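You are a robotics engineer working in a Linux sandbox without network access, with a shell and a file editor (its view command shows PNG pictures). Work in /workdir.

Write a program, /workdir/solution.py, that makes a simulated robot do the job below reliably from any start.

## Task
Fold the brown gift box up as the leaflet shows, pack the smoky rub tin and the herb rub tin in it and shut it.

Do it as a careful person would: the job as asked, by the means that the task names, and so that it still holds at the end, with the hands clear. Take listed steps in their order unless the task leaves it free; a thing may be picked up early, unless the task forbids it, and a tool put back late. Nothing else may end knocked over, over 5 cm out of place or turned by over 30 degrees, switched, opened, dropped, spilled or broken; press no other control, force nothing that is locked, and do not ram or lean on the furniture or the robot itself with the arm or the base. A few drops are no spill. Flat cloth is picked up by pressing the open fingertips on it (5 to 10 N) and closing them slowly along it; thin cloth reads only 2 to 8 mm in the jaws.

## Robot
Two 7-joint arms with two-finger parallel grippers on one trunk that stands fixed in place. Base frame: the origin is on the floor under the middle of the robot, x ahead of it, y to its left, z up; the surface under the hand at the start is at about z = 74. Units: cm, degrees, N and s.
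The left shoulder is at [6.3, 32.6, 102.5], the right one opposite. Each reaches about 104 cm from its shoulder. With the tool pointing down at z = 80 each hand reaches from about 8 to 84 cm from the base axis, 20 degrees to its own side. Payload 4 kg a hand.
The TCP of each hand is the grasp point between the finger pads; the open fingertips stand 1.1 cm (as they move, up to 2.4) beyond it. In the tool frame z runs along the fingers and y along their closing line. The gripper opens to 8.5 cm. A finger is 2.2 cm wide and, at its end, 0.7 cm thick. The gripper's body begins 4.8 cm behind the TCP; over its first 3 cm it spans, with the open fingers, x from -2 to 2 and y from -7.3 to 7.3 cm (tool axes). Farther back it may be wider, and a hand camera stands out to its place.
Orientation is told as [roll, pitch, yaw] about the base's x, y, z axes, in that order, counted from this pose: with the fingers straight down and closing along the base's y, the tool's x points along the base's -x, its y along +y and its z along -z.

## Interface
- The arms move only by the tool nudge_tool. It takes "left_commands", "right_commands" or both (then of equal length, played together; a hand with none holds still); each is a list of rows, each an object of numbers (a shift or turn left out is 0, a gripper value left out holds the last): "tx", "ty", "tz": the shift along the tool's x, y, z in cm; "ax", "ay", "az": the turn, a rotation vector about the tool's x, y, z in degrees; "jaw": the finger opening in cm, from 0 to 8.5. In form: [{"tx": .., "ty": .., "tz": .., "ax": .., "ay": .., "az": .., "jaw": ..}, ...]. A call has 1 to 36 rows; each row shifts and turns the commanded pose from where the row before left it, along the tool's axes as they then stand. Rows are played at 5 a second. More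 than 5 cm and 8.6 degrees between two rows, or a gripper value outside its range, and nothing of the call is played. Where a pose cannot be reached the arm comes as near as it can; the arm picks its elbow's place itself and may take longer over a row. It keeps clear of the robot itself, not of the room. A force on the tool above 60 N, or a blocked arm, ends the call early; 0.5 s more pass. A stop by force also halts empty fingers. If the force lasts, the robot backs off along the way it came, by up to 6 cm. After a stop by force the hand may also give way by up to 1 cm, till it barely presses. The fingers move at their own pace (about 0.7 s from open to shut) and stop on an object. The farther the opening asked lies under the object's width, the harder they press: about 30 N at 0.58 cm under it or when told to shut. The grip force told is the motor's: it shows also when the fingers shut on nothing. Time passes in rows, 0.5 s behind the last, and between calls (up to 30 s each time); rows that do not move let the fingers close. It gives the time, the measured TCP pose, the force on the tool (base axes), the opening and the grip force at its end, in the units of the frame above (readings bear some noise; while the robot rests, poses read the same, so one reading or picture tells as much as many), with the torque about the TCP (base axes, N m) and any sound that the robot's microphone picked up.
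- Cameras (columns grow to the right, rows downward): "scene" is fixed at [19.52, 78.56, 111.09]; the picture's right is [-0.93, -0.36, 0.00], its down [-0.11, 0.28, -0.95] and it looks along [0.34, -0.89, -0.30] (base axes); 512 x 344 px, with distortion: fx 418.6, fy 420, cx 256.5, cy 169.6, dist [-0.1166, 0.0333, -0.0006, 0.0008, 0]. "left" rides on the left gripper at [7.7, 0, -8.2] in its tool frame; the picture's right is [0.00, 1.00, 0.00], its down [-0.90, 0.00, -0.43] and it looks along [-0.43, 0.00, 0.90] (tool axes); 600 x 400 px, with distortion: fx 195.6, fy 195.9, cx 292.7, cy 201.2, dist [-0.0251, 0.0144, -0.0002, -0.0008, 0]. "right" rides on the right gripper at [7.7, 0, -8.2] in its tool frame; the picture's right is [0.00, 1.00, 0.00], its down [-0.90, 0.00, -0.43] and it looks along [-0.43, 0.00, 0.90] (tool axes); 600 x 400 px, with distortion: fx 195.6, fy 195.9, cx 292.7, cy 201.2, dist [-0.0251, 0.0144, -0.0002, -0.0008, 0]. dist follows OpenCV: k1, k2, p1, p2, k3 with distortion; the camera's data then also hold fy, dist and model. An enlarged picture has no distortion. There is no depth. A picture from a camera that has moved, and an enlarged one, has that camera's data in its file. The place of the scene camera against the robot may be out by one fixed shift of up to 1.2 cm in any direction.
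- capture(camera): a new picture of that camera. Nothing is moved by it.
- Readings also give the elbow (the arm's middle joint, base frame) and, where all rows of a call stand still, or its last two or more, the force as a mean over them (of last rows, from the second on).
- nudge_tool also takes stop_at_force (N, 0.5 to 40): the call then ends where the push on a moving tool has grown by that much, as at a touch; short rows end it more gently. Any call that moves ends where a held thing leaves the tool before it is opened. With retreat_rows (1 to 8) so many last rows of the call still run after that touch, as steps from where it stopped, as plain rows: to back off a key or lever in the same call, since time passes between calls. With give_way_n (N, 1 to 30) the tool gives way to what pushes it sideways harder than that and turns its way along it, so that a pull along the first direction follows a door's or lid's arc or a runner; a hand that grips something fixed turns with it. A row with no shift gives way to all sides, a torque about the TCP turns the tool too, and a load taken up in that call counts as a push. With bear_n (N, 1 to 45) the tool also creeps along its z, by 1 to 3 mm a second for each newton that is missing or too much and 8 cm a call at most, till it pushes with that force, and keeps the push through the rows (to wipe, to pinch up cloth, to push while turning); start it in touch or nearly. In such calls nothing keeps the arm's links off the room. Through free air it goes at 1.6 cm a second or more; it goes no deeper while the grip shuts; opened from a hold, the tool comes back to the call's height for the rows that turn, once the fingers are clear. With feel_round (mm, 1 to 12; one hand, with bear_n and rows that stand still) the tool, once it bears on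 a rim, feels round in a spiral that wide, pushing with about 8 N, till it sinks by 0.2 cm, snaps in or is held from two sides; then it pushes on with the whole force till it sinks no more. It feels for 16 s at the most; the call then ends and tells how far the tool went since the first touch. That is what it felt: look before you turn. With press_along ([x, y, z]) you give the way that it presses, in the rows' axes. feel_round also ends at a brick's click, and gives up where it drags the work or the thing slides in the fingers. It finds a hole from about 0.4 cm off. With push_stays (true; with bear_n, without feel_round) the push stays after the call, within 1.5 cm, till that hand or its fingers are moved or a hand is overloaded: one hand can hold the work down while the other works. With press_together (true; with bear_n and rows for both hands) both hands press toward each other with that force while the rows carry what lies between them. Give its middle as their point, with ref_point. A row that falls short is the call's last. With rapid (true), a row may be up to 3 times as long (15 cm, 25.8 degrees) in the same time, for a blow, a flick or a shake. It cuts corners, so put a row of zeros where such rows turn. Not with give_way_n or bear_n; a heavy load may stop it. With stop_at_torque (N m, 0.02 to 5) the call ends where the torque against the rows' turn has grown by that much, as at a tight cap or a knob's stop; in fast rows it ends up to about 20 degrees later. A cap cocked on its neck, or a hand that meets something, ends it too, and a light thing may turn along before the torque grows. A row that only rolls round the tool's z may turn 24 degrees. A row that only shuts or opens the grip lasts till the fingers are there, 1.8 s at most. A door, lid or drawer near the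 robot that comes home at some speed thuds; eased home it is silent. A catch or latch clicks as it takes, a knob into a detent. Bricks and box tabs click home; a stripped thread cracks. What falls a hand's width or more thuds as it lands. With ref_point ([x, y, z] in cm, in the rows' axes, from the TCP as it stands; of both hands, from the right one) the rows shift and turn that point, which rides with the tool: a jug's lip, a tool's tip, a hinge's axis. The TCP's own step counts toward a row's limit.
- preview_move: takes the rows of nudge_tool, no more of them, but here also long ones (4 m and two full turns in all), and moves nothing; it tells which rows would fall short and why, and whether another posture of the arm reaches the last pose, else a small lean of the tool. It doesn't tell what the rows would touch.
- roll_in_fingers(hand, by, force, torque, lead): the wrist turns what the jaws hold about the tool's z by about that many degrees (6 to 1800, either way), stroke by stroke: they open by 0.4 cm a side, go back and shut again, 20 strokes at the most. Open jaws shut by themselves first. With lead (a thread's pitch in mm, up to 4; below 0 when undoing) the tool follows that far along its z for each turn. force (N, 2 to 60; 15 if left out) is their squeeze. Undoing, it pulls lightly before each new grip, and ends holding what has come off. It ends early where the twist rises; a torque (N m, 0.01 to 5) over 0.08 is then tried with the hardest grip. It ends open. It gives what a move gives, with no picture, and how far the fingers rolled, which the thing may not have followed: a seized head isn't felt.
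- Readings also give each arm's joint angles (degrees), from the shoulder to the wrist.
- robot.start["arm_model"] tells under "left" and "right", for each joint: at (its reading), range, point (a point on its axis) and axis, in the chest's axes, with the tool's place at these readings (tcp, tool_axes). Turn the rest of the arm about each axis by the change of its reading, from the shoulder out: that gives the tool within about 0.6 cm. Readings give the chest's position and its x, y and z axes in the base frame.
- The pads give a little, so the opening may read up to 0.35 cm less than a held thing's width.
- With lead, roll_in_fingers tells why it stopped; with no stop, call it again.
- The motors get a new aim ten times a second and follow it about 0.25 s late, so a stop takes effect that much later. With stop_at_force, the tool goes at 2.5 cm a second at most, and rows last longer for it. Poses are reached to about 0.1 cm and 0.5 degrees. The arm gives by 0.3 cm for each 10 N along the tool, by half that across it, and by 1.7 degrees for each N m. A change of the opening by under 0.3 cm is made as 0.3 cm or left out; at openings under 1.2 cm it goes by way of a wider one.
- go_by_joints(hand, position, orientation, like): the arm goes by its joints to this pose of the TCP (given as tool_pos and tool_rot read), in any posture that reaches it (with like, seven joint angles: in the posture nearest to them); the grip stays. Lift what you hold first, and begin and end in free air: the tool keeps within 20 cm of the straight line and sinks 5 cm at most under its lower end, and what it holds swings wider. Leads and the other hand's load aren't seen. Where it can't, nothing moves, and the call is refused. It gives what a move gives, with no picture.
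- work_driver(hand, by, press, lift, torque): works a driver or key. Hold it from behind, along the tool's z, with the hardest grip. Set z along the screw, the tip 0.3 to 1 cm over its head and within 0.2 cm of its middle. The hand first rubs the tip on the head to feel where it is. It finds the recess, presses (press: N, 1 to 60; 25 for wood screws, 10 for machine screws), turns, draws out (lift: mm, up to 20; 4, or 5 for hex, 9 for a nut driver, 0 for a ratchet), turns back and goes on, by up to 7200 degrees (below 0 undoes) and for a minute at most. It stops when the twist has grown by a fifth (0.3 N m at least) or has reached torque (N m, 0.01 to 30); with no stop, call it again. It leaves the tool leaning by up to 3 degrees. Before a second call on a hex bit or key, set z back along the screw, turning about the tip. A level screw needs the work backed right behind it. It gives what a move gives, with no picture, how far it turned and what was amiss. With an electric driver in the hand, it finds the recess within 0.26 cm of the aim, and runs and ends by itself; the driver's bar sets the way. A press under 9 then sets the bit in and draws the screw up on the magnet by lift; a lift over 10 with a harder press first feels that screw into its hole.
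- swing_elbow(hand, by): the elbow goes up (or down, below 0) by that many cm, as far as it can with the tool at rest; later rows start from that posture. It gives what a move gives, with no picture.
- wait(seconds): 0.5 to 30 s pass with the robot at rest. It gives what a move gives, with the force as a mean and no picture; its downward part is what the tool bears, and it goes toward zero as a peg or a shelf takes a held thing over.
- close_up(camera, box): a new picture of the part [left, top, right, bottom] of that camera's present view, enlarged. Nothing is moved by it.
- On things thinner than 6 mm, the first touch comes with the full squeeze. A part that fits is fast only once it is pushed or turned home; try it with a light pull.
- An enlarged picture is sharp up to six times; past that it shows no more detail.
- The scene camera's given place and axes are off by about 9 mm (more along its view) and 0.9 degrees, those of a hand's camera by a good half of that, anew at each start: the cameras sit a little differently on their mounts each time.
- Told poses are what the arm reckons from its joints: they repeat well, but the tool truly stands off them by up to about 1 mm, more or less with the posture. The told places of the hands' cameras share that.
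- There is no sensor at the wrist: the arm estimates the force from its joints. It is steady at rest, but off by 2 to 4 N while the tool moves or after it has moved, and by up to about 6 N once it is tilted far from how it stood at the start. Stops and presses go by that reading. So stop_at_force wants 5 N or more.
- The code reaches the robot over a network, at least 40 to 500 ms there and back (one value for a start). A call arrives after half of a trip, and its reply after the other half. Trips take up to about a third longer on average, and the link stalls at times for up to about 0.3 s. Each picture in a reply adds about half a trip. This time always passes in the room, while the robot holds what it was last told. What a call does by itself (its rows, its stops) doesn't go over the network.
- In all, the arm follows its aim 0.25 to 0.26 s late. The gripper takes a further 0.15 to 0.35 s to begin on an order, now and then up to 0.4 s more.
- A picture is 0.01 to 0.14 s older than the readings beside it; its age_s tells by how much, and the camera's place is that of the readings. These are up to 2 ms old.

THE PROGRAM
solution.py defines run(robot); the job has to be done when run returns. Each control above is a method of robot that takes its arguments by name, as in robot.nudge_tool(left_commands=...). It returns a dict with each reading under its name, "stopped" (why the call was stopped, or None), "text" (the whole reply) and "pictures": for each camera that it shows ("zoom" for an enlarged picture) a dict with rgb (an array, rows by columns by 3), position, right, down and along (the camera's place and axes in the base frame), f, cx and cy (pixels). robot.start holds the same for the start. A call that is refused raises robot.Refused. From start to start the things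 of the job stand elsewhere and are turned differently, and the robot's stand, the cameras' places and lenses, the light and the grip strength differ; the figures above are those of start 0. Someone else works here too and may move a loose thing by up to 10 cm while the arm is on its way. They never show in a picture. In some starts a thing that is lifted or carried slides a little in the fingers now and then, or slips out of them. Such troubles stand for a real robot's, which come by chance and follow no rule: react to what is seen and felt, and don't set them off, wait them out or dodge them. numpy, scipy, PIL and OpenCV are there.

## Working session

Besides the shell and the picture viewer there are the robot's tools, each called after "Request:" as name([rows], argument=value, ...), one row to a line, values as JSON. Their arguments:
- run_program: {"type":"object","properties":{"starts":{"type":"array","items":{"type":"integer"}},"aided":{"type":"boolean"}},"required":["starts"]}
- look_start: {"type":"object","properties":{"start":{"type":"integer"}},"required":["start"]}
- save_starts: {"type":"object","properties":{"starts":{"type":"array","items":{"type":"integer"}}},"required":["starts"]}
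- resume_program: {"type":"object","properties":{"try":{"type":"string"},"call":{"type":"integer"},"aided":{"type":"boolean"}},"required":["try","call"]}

Start 0 reads:
t: 0.0
left_tool_pos: [47.81, 25.94, 106.12]
left_tool_rot: [0.1, -0.1, 0.0]
left_ft_force: [0.0, 0.0, 0.0]
left_moment: [0.0, 0.0, 0.0]
left_grip_width: 8.53
left_grasp_force: 0.1
left_joint angles: [140.4, -45.4, 82.8, 86.5, 45.6, 97.7, 127.1]
left_elbow: [29.4, 50.99, 132.5]
right_tool_pos: [45.02, -9.28, 107.25]
right_tool_rot: [0.0, 0.0, 0.0]
right_ft_force: [0.0, 0.0, 0.0]
right_moment: [0.0, 0.0, 0.0]
right_grip_width: 8.53
right_grasp_force: 0.0
right_joint angles: [15.9, 21.9, -23.3, 76.2, 8.6, 83.6, 141.4]
right_elbow: [21.0, -29.29, 141.61]
chest position: [-0.0, -0.0, 102.47]
chest axes: [[1.0, 0.0, 0.0], [0.0, 1.0, 0.0], [0.0, 0.0, 1.0]]
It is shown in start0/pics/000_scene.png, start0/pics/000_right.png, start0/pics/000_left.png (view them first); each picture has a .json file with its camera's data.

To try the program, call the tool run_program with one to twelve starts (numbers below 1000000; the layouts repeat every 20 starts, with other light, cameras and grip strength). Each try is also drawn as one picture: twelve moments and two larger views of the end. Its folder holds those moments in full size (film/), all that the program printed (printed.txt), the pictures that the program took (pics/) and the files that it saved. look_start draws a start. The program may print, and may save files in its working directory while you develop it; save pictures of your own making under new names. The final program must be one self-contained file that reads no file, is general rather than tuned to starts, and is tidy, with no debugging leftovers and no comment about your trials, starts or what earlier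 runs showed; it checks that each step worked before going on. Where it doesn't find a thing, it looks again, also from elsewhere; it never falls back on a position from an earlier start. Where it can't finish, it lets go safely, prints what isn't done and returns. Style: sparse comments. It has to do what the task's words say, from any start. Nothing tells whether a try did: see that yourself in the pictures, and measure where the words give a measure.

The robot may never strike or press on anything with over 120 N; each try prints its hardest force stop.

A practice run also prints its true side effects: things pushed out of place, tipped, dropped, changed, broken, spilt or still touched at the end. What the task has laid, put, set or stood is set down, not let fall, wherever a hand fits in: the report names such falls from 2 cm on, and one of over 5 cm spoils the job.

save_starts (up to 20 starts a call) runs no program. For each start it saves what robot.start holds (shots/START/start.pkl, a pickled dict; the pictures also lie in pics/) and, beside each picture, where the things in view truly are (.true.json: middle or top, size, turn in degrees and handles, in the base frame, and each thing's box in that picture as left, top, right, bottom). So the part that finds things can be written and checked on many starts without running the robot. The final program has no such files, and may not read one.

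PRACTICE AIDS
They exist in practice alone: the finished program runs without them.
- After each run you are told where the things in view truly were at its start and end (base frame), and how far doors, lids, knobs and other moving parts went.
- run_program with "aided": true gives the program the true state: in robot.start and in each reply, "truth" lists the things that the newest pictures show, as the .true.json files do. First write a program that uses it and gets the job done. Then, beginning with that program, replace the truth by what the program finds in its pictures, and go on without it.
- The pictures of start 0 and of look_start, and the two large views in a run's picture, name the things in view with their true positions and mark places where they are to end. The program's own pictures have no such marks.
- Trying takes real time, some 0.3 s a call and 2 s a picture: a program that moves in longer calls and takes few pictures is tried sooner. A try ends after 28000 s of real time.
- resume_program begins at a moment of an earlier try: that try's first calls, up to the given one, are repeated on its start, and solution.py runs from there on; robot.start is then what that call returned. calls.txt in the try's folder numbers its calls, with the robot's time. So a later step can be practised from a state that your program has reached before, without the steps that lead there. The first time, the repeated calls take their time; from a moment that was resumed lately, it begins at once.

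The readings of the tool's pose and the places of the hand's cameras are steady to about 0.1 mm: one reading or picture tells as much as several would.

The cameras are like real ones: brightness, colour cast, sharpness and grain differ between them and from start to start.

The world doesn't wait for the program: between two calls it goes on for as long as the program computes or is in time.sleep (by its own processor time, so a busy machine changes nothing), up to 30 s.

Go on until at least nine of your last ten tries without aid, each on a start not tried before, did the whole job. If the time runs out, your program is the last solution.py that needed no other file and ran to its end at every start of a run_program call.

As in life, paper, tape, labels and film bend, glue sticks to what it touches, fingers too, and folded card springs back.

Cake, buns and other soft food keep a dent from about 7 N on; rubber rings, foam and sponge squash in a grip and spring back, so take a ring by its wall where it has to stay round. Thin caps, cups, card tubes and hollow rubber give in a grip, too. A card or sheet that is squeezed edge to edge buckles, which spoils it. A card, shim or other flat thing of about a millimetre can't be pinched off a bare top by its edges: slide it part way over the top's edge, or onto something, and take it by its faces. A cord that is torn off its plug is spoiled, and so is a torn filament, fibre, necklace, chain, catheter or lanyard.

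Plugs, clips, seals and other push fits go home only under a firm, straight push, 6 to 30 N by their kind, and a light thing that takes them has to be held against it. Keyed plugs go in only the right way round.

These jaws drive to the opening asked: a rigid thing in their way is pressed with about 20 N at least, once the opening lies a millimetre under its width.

```bash
cd /workdir; ls -laR . | head -50; cat start0/pics/*.json; nproc; free -g; python3 -V
```

```text
.:
total 16
drwxr-xr-x  4 agent agent 4096 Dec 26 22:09 .
drwxr-xr-x 22 root  root  4096 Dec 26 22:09 ..
drwxr-xr-x  2 agent agent 4096 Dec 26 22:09 pics
drwxr-xr-x  3 agent agent 4096 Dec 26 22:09 start0

./pics:
total 8
drwxr-xr-x 2 agent agent 4096 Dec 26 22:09 .
drwxr-xr-x 4 agent agent 4096 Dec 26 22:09 ..

./start0:
total 12
drwxr-xr-x 3 agent agent 4096 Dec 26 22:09 .
drwxr-xr-x 4 agent agent 4096 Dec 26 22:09 ..
drwxr-xr-x 2 agent agent 4096 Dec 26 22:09 pics

./start0/pics:
total 936
drwxr-xr-x 2 agent agent   4096 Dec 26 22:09 .
drwxr-xr-x 3 agent agent   4096 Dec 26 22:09 ..
-rw-r--r-- 1 agent agent    271 Jan  1  1970 000_left.json
-rw-r--r-- 1 agent agent 298161 Jan  1  1970 000_left.png
-rw-r--r-- 1 agent agent    273 Jan  1  1970 000_right.json
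-rw-r--r-- 1 agent agent 351135 Jan  1  1970 000_right.png
-rw-r--r-- 1 agent agent    276 Jan  1  1970 000_scene.json
-rw-r--r-- 1 agent agent 282874 Jan  1  1970 000_scene.png
{"position": [40.12, 25.93, 114.35], "right": [0.0005, 1.0, 0.0026], "down": [0.9023, -0.0016, 0.431], "along": [0.431, 0.0022, -0.9023], "f": 195.6, "cx": 292.7, "cy": 201.2, "fy": 195.9, "dist": [-0.0251, 0.0144, -0.0002, -0.0008, 0], "model": "radial", "age_s": 0.045}{"position": [37.29, -9.34, 115.39], "right": [-0.0004, 1.0, 0.0004], "down": [0.9028, 0.0002, 0.4301], "along": [0.4301, 0.0005, -0.9028], "f": 195.6, "cx": 292.7, "cy": 201.2, "fy": 195.9, "dist": [-0.0251, 0.0144, -0.0002, -0.0008, 0], "model": "radial", "age_s": 0.026}{"position": [19.52, 78.56, 111.09], "right": [-0.9336, -0.3584, 0.0], "down": [-0.1092, 0.2844, -0.9525], "along": [0.3414, -0.8892, -0.3046], "f": 418.6, "cx": 256.5, "cy": 169.6, "fy": 420.0, "dist": [-0.1166, 0.0333, -0.0006, 0.0008, 0], "model": "radial", "age_s": 0.112}2
               total        used        free      shared  buff/cache   available
Mem:               3           0           3           0           0           3
Swap:              0           0           0
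Python 3.13.15
```

View /workdir/start0/pics/000_scene.png

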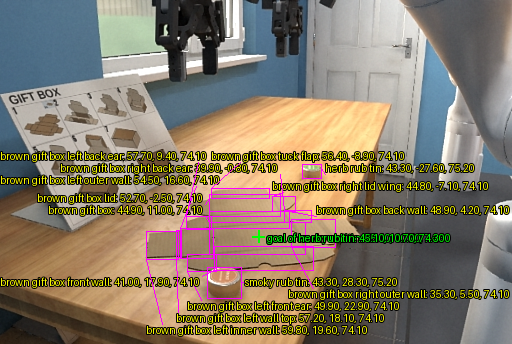

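View /workdir/start0/pics/000_right.png

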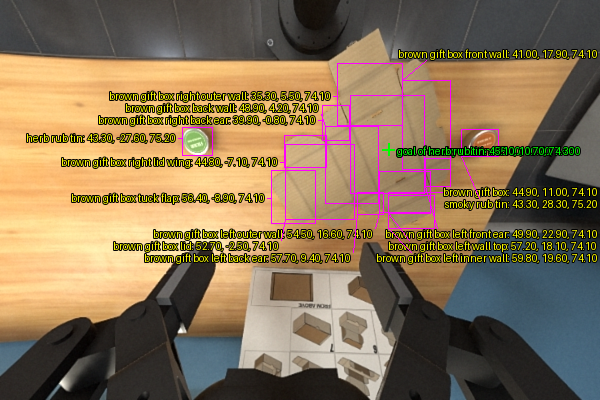

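View /workdir/start0/pics/000_left.png

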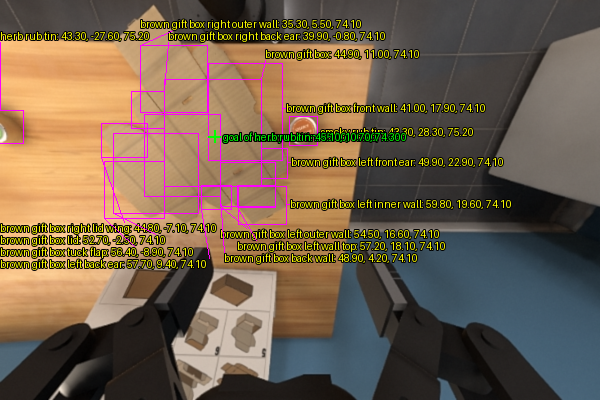

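Request:
save_starts(starts=[0,1,2,3,4,5,6,7,8,9,10,11,12,13,14,15,16,17,18,19])

```text
shots/0: start.pkl, pics/000_scene.true.json, pics/000_right.true.json, pics/000_left.true.json
shots/1: start.pkl, pics/000_scene.true.json, pics/000_right.true.json, pics/000_left.true.json
shots/2: start.pkl, pics/000_scene.true.json, pics/000_right.true.json, pics/000_left.true.json
shots/3: start.pkl, pics/000_scene.true.json, pics/000_right.true.json, pics/000_left.true.json
shots/4: start.pkl, pics/000_scene.true.json, pics/000_right.true.json, pics/000_left.true.json
shots/5: start.pkl, pics/000_scene.true.json, pics/000_right.true.json, pics/000_left.true.json
shots/6: start.pkl, pics/000_scene.true.json, pics/000_right.true.json, pics/000_left.true.json
shots/7: start.pkl, pics/000_scene.true.json, pics/000_right.true.json, pics/000_left.true.json
shots/8: start.pkl, pics/000_scene.true.json, pics/000_right.true.json, pics/000_left.true.json
shots/9: start.pkl, pics/000_scene.true.json, pics/000_right.true.json, pics/000_left.true.json
shots/10: start.pkl, pics/000_scene.true.json, pics/000_right.true.json, pics/000_left.true.json
shots/11: start.pkl, pics/000_scene.true.json, pics/000_right.true.json, pics/000_left.true.json
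shots/12: start.pkl, pics/000_scene.true.json, pics/000_right.true.json, pics/000_left.true.json
shots/13: start.pkl, pics/000_scene.true.json, pics/000_right.true.json, pics/000_left.true.json
shots/14: start.pkl, pics/000_scene.true.json, pics/000_right.true.json, pics/000_left.true.json
shots/15: start.pkl, pics/000_scene.true.json, pics/000_right.true.json, pics/000_left.true.json
shots/16: start.pkl, pics/000_scene.true.json, pics/000_right.true.json, pics/000_left.true.json
shots/17: start.pkl, pics/000_scene.true.json, pics/000_right.true.json, pics/000_left.true.json
shots/18: start.pkl, pics/000_scene.true.json, pics/000_right.true.json, pics/000_left.true.json
shots/19: start.pkl, pics/000_scene.true.json, pics/000_right.true.json, pics/000_left.true.json
```

```bash
cd /workdir; ls -R shots/0; cat shots/0/pics/000_scene.true.json; echo; cat shots/0/pics/000_left.true.json; python3 -c "
import pickle
s=pickle.load(open('shots/0/start.pkl','rb'))
for k,v in s.items():
    if k!='pictures': print(k,':',v)
for k,v in s['pictures'].items(): print(k,{a:(b if a!='rgb' else b.shape) for a,b in v.items()})
"; pip list 2>/dev/null
```

```text
shots/0:
pics
start.pkl

shots/0/pics:
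000_left.json
000_left.png
000_left.true.json
000_right.json
000_right.png
000_right.true.json
000_scene.json
000_scene.png
000_scene.true.json
{"time_s": 0.0, "things": [{"name": "brown gift box", "centre": [44.9, 11.0, 74.1], "size": [16.6, 10.3, 0.3], "yaw": -150.0, "tilt": 0, "foot_top_z": [74.0, 74.3], "box": [209, 222, 305, 254]}, {"name": "smoky rub tin", "centre": [43.3, 28.3, 75.2], "size": [5.1, 5.1, 2.4], "yaw": 111.0, "tilt": 0, "foot_top_z": [74.0, 76.4], "box": [207, 267, 241, 298]}, {"name": "brown gift box inside", "top": [45.1, 10.7, 74.3], "size": [12.2, 7.6], "yaw": -150.0}, {"name": "herb rub tin", "centre": [43.3, -27.6, 75.2], "size": [5.1, 5.1, 2.4], "yaw": -75.0, "tilt": 0, "foot_top_z": [74.0, 76.4], "box": [302, 164, 321, 178]}, {"name": "brown gift box left front ear", "centre": [49.9, 22.9, 74.1], "handles": [[51.6, 23.4, 74.1]], "moves": "turns", "axis": [0.5, -0.87, 0.0], "pivot": [47.8, 21.9, 74.1], "now": -0.0, "shut_open": [90.0, 0.0], "box": [187, 254, 216, 271]}, {"name": "brown gift box right lid wing", "centre": [44.8, -7.1, 74.1], "handles": [[43.8, -9.0, 74.1]], "moves": "turns", "axis": [-0.5, 0.87, 0.0], "pivot": [46.4, -6.0, 74.1], "now": 0.0, "shut_open": [90.0, 0.0], "box": [272, 196, 295, 211]}, {"name": "brown gift box front wall", "centre": [41.0, 17.9, 74.1], "moves": "turns", "axis": [0.87, 0.5, 0.0], "pivot": [42.3, 15.5, 74.1], "now": 0.0, "shut_open": [90.0, 0.0], "box": [214, 246, 313, 270]}, {"name": "brown gift box left outer wall", "centre": [54.5, 16.6, 74.1], "moves": "turns", "axis": [0.5, -0.87, 0.0], "pivot": [52.1, 15.2, 74.1], "now": -0.0, "shut_open": [90.0, 0.0], "box": [180, 228, 213, 258]}, {"name": "brown gift box left wall top", "centre": [57.2, 18.1, 74.1], "moves": "turns", "axis": [0.5, -0.87, 0.0],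 "pivot": [56.9, 18.0, 74.1], "now": -0.0, "shut_open": [90.0, 0.0], "box": [176, 230, 181, 257]}, {"name": "brown gift box right back ear", "centre": [39.9, -0.8, 74.1], "handles": [[38.3, -1.3, 74.1]], "moves": "turns", "axis": [-0.5, 0.87, 0.0], "pivot": [42.0, 0.1, 74.1], "now": 0.0, "shut_open": [90.0, 0.0], "box": [284, 210, 311, 222]}, {"name": "brown gift box lid", "centre": [52.7, -2.5, 74.1], "moves": "turns", "axis": [-0.87, -0.5, 0.0], "pivot": [50.2, 1.8, 74.1], "now": -0.0, "shut_open": [90.0, 0.0], "box": [209, 194, 280, 216]}, {"name": "brown gift box left inner wall", "centre": [59.8, 19.6, 74.1], "handles": [[61.5, 20.6, 74.1]], "moves": "turns", "axis": [0.5, -0.87, 0.0], "pivot": [57.5, 18.3, 74.1], "now": -0.0, "shut_open": [90.0, 0.0], "box": [146, 231, 178, 259]}, {"name": "brown gift box tuck flap", "centre": [56.4, -8.9, 74.1], "handles": [[57.2, -10.3, 74.1]], "moves": "turns", "axis": [-0.87, -0.5, 0.0], "pivot": [55.2, -6.8, 74.1], "now": -0.0, "shut_open": [90.0, 0.0], "box": [211, 188, 269, 198]}, {"name": "brown gift box back wall", "centre": [48.9, 4.2, 74.1], "moves": "turns", "axis": [-0.87, -0.5, 0.0], "pivot": [47.5, 6.6, 74.1], "now": -0.0, "shut_open": [90.0, 0.0], "box": [209, 211, 289, 228]}, {"name": "brown gift box left back ear", "centre": [57.7, 9.4, 74.1], "handles": [[58.9, 10.6, 74.1]], "moves": "turns", "axis": [0.5, -0.87, 0.0], "pivot": [55.8, 8.1, 74.1], "now": 0.0, "shut_open": [90.0, 0.0], "box": [186, 216, 211, 229]}, {"name": "brown gift box right outer wall", "centre": [35.3, 5.5, 74.1], "moves": "turns", "axis": [-0.5, 0.87, 0.0], "pivot": [37.7, 6.9, 74.1], "now": -0.0, "shut_open": [90.0, 0.0], "box": [291, 219, 335, 247]}]}
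{"time_s": 0.0, "things": [{"name": "brown gift box", "centre": [44.9, 11.0, 74.1], "size": [16.6, 10.3, 0.3], "yaw": -150.0, "tilt": 0, "foot_top_z": [74.0, 74.3], "box": [164, 79, 261, 186]}, {"name": "smoky rub tin", "centre": [43.3, 28.3, 75.2], "size": [5.1, 5.1, 2.4], "yaw": 111.0, "tilt": 0, "foot_top_z": [74.0, 76.4], "box": [289, 116, 317, 145]}, {"name": "brown gift box inside", "top": [45.1, 10.7, 74.3], "size": [12.2, 7.6], "yaw": -150.0}, {"name": "herb rub tin", "centre": [43.3, -27.6, 75.2], "size": [5.1, 5.1, 2.4], "yaw": -75.0, "tilt": 0, "foot_top_z": [74.0, 76.4], "box": [-30, 110, 23, 143]}, {"name": "brown gift box left front ear", "centre": [49.9, 22.9, 74.1], "handles": [[51.6, 23.4, 74.1]], "moves": "turns", "axis": [0.5, -0.87, 0.0], "pivot": [47.8, 21.9, 74.1], "now": -0.0, "shut_open": [90.0, 0.0], "box": [261, 148, 287, 178]}, {"name": "brown gift box right lid wing", "centre": [44.8, -7.1, 74.1], "handles": [[43.8, -9.0, 74.1]], "moves": "turns", "axis": [-0.5, 0.87, 0.0], "pivot": [46.4, -6.0, 74.1], "now": 0.0, "shut_open": [90.0, 0.0], "box": [101, 123, 147, 157]}, {"name": "brown gift box front wall", "centre": [41.0, 17.9, 74.1], "moves": "turns", "axis": [0.87, 0.5, 0.0], "pivot": [42.3, 15.5, 74.1], "now": 0.0, "shut_open": [90.0, 0.0], "box": [208, 63, 282, 160]}, {"name": "brown gift box left outer wall", "centre": [54.5, 16.6, 74.1], "moves": "turns", "axis": [0.5, -0.87, 0.0], "pivot": [52.1, 15.2, 74.1], "now": -0.0, "shut_open": [90.0, 0.0], "box": [220, 162, 275, 206]}, {"name": "brown gift box left wall top", "centre": [57.2, 18.1, 74.1], "moves": "turns", "axis": [0.5, -0.87, 0.0], "pivot": [56.9, 18.0, 74.1], "now": -0.0, "shut_open": [90.0, 0.0], "box": [237, 185, 275, 207]}, {"name": "brown gift box right back ear", "centre":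 [39.9, -0.8, 74.1], "handles": [[38.3, -1.3, 74.1]], "moves": "turns", "axis": [-0.5, 0.87, 0.0], "pivot": [42.0, 0.1, 74.1], "now": 0.0, "shut_open": [90.0, 0.0], "box": [131, 91, 164, 128]}, {"name": "brown gift box lid", "centre": [52.7, -2.5, 74.1], "moves": "turns", "axis": [-0.87, -0.5, 0.0], "pivot": [50.2, 1.8, 74.1], "now": -0.0, "shut_open": [90.0, 0.0], "box": [113, 133, 198, 213]}, {"name": "brown gift box left inner wall", "centre": [59.8, 19.6, 74.1], "handles": [[61.5, 20.6, 74.1]], "moves": "turns", "axis": [0.5, -0.87, 0.0], "pivot": [57.5, 18.3, 74.1], "now": -0.0, "shut_open": [90.0, 0.0], "box": [238, 186, 286, 224]}, {"name": "brown gift box tuck flap", "centre": [56.4, -8.9, 74.1], "handles": [[57.2, -10.3, 74.1]], "moves": "turns", "axis": [-0.87, -0.5, 0.0], "pivot": [55.2, -6.8, 74.1], "now": -0.0, "shut_open": [90.0, 0.0], "box": [104, 161, 164, 218]}, {"name": "brown gift box back wall", "centre": [48.9, 4.2, 74.1], "moves": "turns", "axis": [-0.87, -0.5, 0.0], "pivot": [47.5, 6.6, 74.1], "now": -0.0, "shut_open": [90.0, 0.0], "box": [144, 114, 220, 196]}, {"name": "brown gift box left back ear", "centre": [57.7, 9.4, 74.1], "handles": [[58.9, 10.6, 74.1]], "moves": "turns", "axis": [0.5, -0.87, 0.0], "pivot": [55.8, 8.1, 74.1], "now": 0.0, "shut_open": [90.0, 0.0], "box": [201, 185, 231, 209]}, {"name": "brown gift box right outer wall", "centre": [35.3, 5.5, 74.1], "moves": "turns", "axis": [-0.5, 0.87, 0.0], "pivot": [37.7, 6.9, 74.1], "now": -0.0, "shut_open": [90.0, 0.0], "box": [140, 45, 207, 112]}]}stopped : None
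text : t: 0.0
left_tool_pos: [47.81, 25.94, 106.12]
left_tool_rot: [0.1, -0.1, 0.0]
left_ft_force: [0.0, 0.0, 0.0]
left_moment: [0.0, 0.0, 0.0]
left_grip_width: 8.53
left_grasp_force: 0.1
left_joint angles: [140.4, -45.4, 82.8, 86.5, 45.6, 97.7, 127.1]
left_elbow: [29.4, 50.99, 132.5]
right_tool_pos: [45.02, -9.28, 107.25]
right_tool_rot: [0.0, 0.0, 0.0]
right_ft_force: [0.0, 0.0, 0.0]
right_moment: [0.0, 0.0, 0.0]
right_grip_width: 8.53
right_grasp_force: 0.0
right_joint angles: [15.9, 21.9, -23.3, 76.2, 8.6, 83.6, 141.4]
right_elbow: [21.0, -29.29, 141.61]
chest position: [-0.0, -0.0, 102.47]
chest axes: [[1.0, 0.0, 0.0], [0.0, 1.0, 0.0], [0.0, 0.0, 1.0]]
t : 0.0
left_tool_pos : [47.81, 25.94, 106.12]
left_tool_rot : [0.1, -0.1, 0.0]
left_ft_force : [0.0, 0.0, 0.0]
left_moment : [0.0, 0.0, 0.0]
left_grip_width : 8.53
left_grasp_force : 0.1
left_joint angles : [140.4, -45.4, 82.8, 86.5, 45.6, 97.7, 127.1]
left_elbow : [29.4, 50.99, 132.5]
right_tool_pos : [45.02, -9.28, 107.25]
right_tool_rot : [0.0, 0.0, 0.0]
right_ft_force : [0.0, 0.0, 0.0]
right_moment : [0.0, 0.0, 0.0]
right_grip_width : 8.53
right_grasp_force : 0.0
right_joint angles : [15.9, 21.9, -23.3, 76.2, 8.6, 83.6, 141.4]
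right_elbow : [21.0, -29.29, 141.61]
chest position : [-0.0, -0.0, 102.47]
chest axes : [[1.0, 0.0, 0.0], [0.0, 1.0, 0.0], [0.0, 0.0, 1.0]]
arm_model : {'left': {'at': [140.38, -45.39, 82.76, 86.51, 45.58, 97.68, 127.06], 'range': [[-175.0, 175.0], [-126.0, 126.0], [-175.0, 175.0], [2.0, 145.0], [-175.0, 175.0], [-117.0, 117.0], [-175.0, 175.0]], 'point': [[6.0, 33.0, -12.84], [6.34, 32.59, 0.0], [18.29, 41.65, 14.77], [29.43, 50.97, 30.0], [41.48, 34.26, 33.21], [47.78, 25.86, 34.61], [47.79, 25.89, 17.86]], 'axis': [[0.0, 0.0, -1.0], [0.6376, -0.7703, 0.0], [0.5484, 0.454, 0.7022], [0.617, 0.3471, -0.7063], [0.5967, -0.7915, 0.1324], [0.7983, 0.6023, 0.0023], [0.0011, 0.0024, -1.0]], 'slides': [False, False, False, False, False, False, False], 'tcp': [47.8, 25.93, 3.66], 'tool_axes': [[-1.0, 0.0004, -0.0011], [0.0004, 1.0, 0.0024], [0.0011, 0.0024, -1.0]]}, 'right': {'at': [15.89, 21.91, -23.35, 76.16, 8.57, 83.63, 141.36], 'range': [[-175.0, 175.0], [-126.0, 126.0], [-175.0, 175.0], [2.0, 145.0], [-175.0, 175.0], [-117.0, 117.0], [-175.0, 175.0]], 'point': [[6.0, -33.0, -12.84], [6.15, -33.52, 0.0], [13.87, -31.98, 19.52], [21.04, -29.33, 39.13], [36.82, -15.89, 36.92], [45.03, -9.3, 35.74], [45.03, -9.29, 19.0]], 'axis': [[0.0, 0.0, 1.0], [-0.2738, 0.9618, 0.0], [-0.3589, -0.1022, -0.9278], [-0.605, 0.7824, 0.1479], [-0.7759, -0.621, 0.1108], [-0.6249, 0.7807, -0.0001], [-0.0002, 0.0, 1.0]], 'slides': [False, False, False, False, False, False, False], 'tcp': [45.03, -9.29, 4.79], 'tool_axes': [[-1.0, -0.0005, -0.0002], [-0.0005, 1.0, 0.0], [0.0002, 0.0, -1.0]]}}
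scene {'position': array([ 19.52,  78.56, 111.09]), 'right': array([-0.9336, -0.3584,  0.    ]), 'down': array([-0.1092,  0.2844, -0.9525]), 'along': array([ 0.3414, -0.8892, -0.3046]), 'f': 418.6, 'cx': 256.5, 'cy': 169.6, 'fy': 420.0, 'dist': array([-0.1166,  0.0333, -0.0006,  0.0008,  0.    ]), 'model': 'radial', 'age_s': 0.112, 'rgb': (344, 512, 3)}
right {'position': array([ 37.29,  -9.34, 115.39]), 'right': array([-4.e-04,  1.e+00,  4.e-04]), 'down': array([9.028e-01, 2.000e-04, 4.301e-01]), 'along': array([ 4.301e-01,  5.000e-04, -9.028e-01]), 'f': 195.6, 'cx': 292.7, 'cy': 201.2, 'fy': 195.9, 'dist': array([-0.0251,  0.0144, -0.0002, -0.0008,  0.    ]), 'model': 'radial', 'age_s': 0.026, 'rgb': (400, 600, 3)}
left {'position': array([ 40.12,  25.93, 114.35]), 'right': array([5.0e-04, 1.0e+00, 2.6e-03]), 'down': array([ 0.9023, -0.0016,  0.431 ]), 'along': array([ 0.431 ,  0.0022, -0.9023]), 'f': 195.6, 'cx': 292.7, 'cy': 201.2, 'fy': 195.9, 'dist': array([-0.0251,  0.0144, -0.0002, -0.0008,  0.    ]), 'model': 'radial', 'age_s': 0.045, 'rgb': (400, 600, 3)}
```

```bash
cd /workdir; mkdir -p tmp; python3 -c "
import pickle,json,numpy as np,cv2
from PIL import Image
for cam in ['scene','left','right']:
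    ims=[]
    for i in range(20):
        s=pickle.load(open(f'shots/{i}/start.pkl','rb'))
        im=s['pictures'][cam]['rgb'].copy()
        im=cv2.resize(im,(480,320),interpolation=cv2.INTER_AREA)
        cv2.putText(im,str(i),(5,25),0,0.9,(255,255,0),2)
        ims.append(im)
    Image.fromarray(np.vstack([np.hstack(ims[r*4:r*4+4]) for r in range(5)])).save(f'tmp/all_{cam}.png')
for i in range(20):
    s=pickle.load(open(f'shots/{i}/start.pkl','rb'))
    T={}
    for cam in ['scene','left','right']:
        for t in json.load(open(f'shots/{i}/pics/000_{cam}.true.json'))['things']: T[t['name']]=t
    b=T['brown gift box']
    print(i,b['centre'],b['size'],b['yaw'],[ (n[:5],T[n]['centre'],T[n]['size']) for n in T if 'gift' not in n], s['left_tool_pos'],s['right_tool_pos'],len(T), T['brown gift box inside']['size'])
"; python3 -c "import mujoco" ; python3 -c "import scipy,cv2,numpy;print(scipy.__version__,cv2.__version__,numpy.__version__)"; python3 -c "import matplotlib"; which gcc g++
```

```text
0 [44.9, 11.0, 74.1] [16.6, 10.3, 0.3] -150.0 [('smoky', [43.3, 28.3, 75.2], [5.1, 5.1, 2.4]), ('herb ', [43.3, -27.6, 75.2], [5.1, 5.1, 2.4])] [47.81, 25.94, 106.12] [45.02, -9.28, 107.25] 16 [12.2, 7.6]
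1 [50.9, 0.1, 74.1] [16.6, 10.3, 0.3] -139.0 [('smoky', [49.8, 33.4, 75.2], [5.1, 5.1, 2.4]), ('herb ', [55.4, -31.5, 75.2], [5.1, 5.1, 2.4])] [50.93, 19.05, 101.18] [50.59, -19.71, 97.54] 16 [12.2, 7.6]
2 [44.8, -7.0, 74.1] [16.6, 10.3, 0.3] -148.0 [('smoky', [38.1, 10.9, 75.2], [5.1, 5.1, 2.4]), ('herb ', [54.9, -48.1, 75.2], [5.1, 5.1, 2.4])] [44.66, 11.11, 106.34] [52.69, -33.99, 98.38] 16 [12.2, 7.6]
3 [51.8, -11.8, 74.1] [16.6, 10.3, 0.3] -30.0 [('smoky', [45.5, 13.6, 75.2], [5.1, 5.1, 2.4]), ('herb ', [37.7, -21.0, 75.2], [5.1, 5.1, 2.4])] [44.74, 10.64, 104.26] [46.51, -28.15, 106.87] 16 [12.2, 7.6]
4 [45.7, -3.9, 74.1] [16.6, 10.3, 0.3] -39.0 [('smoky', [49.5, 32.0, 75.2], [5.1, 5.1, 2.4]), ('herb ', [33.5, -27.2, 75.2], [5.1, 5.1, 2.4])] [43.81, 14.03, 106.07] [50.93, -19.03, 98.29] 16 [12.2, 7.6]
5 [35.3, 3.8, 74.1] [16.6, 10.3, 0.3] -72.0 [('smoky', [34.3, 26.9, 75.2], [5.1, 5.1, 2.4]), ('herb ', [34.3, -27.8, 75.2], [5.1, 5.1, 2.4])] [49.34, 22.81, 103.41] [50.12, -20.92, 100.67] 16 [12.2, 7.6]
6 [42.4, 0.7, 74.1] [16.6, 10.3, 0.3] -156.0 [('smoky', [29.0, 25.5, 75.2], [5.1, 5.1, 2.4]), ('herb ', [28.9, -21.4, 75.2], [5.1, 5.1, 2.4])] [51.21, 18.2, 98.2] [52.93, -23.87, 99.42] 16 [12.2, 7.6]
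7 [39.3, -10.9, 74.1] [16.6, 10.3, 0.3] -114.0 [('smoky', [55.3, 18.8, 75.2], [5.1, 5.1, 2.4]), ('herb ', [40.3, -34.8, 75.2], [5.1, 5.1, 2.4])] [37.46, 3.48, 106.03] [52.51, -44.9, 106.36] 16 [12.2, 7.6]
8 [38.4, 4.8, 74.1] [16.6, 10.3, 0.3] -27.0 [('smoky', [33.9, 31.5, 75.2], [5.1, 5.1, 2.4]), ('herb ', [27.4, -25.0, 75.2], [5.1, 5.1, 2.4])] [51.17, 36.17, 102.11] [45.13, -8.91, 107.74] 16 [12.2, 7.6]
9 [43.1, -1.8, 74.1] [16.6, 10.3, 0.3] 179.0 [('smoky', [55.9, 13.4, 75.2], [5.1, 5.1, 2.4]), ('herb ', [40.1, -45.0, 75.2], [5.1, 5.1, 2.4])] [43.46, 15.01, 106.93] [51.13, -35.76, 106.55] 16 [12.2, 7.6]
10 [43.7, -10.2, 74.1] [16.6, 10.3, 0.3] -110.0 [('smoky', [55.2, 18.1, 75.2], [5.1, 5.1, 2.4]), ('herb ', [38.4, -33.7, 75.2], [5.1, 5.1, 2.4])] [43.98, 13.27, 107.49] [52.95, -38.1, 99.6] 16 [12.2, 7.6]
11 [41.8, -0.5, 74.1] [16.6, 10.3, 0.3] -92.0 [('smoky', [57.6, 23.5, 75.2], [5.1, 5.1, 2.4]), ('herb ', [62.5, -29.0, 75.2], [5.1, 5.1, 2.4])] [51.94, 16.0, 101.62] [49.58, -22.27, 102.49] 16 [12.2, 7.6]
12 [49.8, 5.1, 74.1] [16.6, 10.3, 0.3] -15.0 [('smoky', [44.5, 33.3, 75.2], [5.1, 5.1, 2.4]), ('herb ', [43.2, -19.2, 75.2], [5.1, 5.1, 2.4])] [51.37, 35.92, 97.58] [44.94, -9.86, 103.42] 16 [12.2, 7.6]
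13 [37.8, 0.3, 74.1] [16.6, 10.3, 0.3] -161.0 [('smoky', [37.7, 16.8, 75.2], [5.1, 5.1, 2.4]), ('herb ', [29.2, -41.2, 75.2], [5.1, 5.1, 2.4])] [51.01, 18.75, 103.56] [54.26, -31.42, 98.72] 16 [12.2, 7.6]
14 [34.9, 15.3, 74.1] [16.6, 10.3, 0.3] -124.0 [('smoky', [27.2, 30.3, 75.2], [5.1, 5.1, 2.4]), ('herb ', [38.5, -12.1, 75.2], [5.1, 5.1, 2.4])] [52.64, 45.85, 100.73] [37.58, -1.68, 98.97] 16 [12.2, 7.6]
15 [56.6, 11.6, 74.1] [16.6, 10.3, 0.3] -126.0 [('smoky', [29.2, 16.6, 75.2], [5.1, 5.1, 2.4]), ('herb ', [72.3, -23.8, 75.2], [5.1, 5.1, 2.4])] [47.91, 25.64, 103.81] [52.88, -12.57, 100.83] 16 [12.2, 7.6]
16 [50.5, -6.4, 74.1] [16.6, 10.3, 0.3] 146.0 [('smoky', [39.7, 26.0, 75.2], [5.1, 5.1, 2.4]), ('herb ', [36.9, -31.3, 75.2], [5.1, 5.1, 2.4])] [52.16, 15.5, 98.61] [48.51, -24.6, 106.39] 16 [12.2, 7.6]
17 [43.9, 5.0, 74.1] [16.6, 10.3, 0.3] -88.0 [('smoky', [46.5, 32.0, 75.2], [5.1, 5.1, 2.4]), ('herb ', [39.4, -22.8, 75.2], [5.1, 5.1, 2.4])] [46.43, 28.32, 107.24] [51.11, -18.43, 97.72] 16 [12.2, 7.6]
18 [51.1, -3.8, 74.1] [16.6, 10.3, 0.3] -89.0 [('smoky', [37.4, 8.0, 75.2], [5.1, 5.1, 2.4]), ('herb ', [50.5, -41.3, 75.2], [5.1, 5.1, 2.4])] [51.89, 16.11, 99.89] [49.62, -38.35, 101.03] 16 [12.2, 7.6]
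19 [40.8, -17.5, 74.1] [16.6, 10.3, 0.3] -56.0 [('smoky', [29.0, 22.1, 75.2], [5.1, 5.1, 2.4]), ('herb ', [28.7, -41.3, 75.2], [5.1, 5.1, 2.4])] [37.46, 2.95, 105.43] [45.28, -49.77, 108.27] 16 [12.2, 7.6]
1.16.1 4.12.0 2.3.5Traceback (most recent call last):
  File "<string>", line 1, in <module>
    import matplotlib
ModuleNotFoundError: No module named 'matplotlib'
which: no gcc in (/usr/local/sbin:/usr/local/bin:/usr/sbin:/usr/bin:/sbin:/bin)
which: no g++ in (/usr/local/sbin:/usr/local/bin:/usr/sbin:/usr/bin:/sbin:/bin)
```

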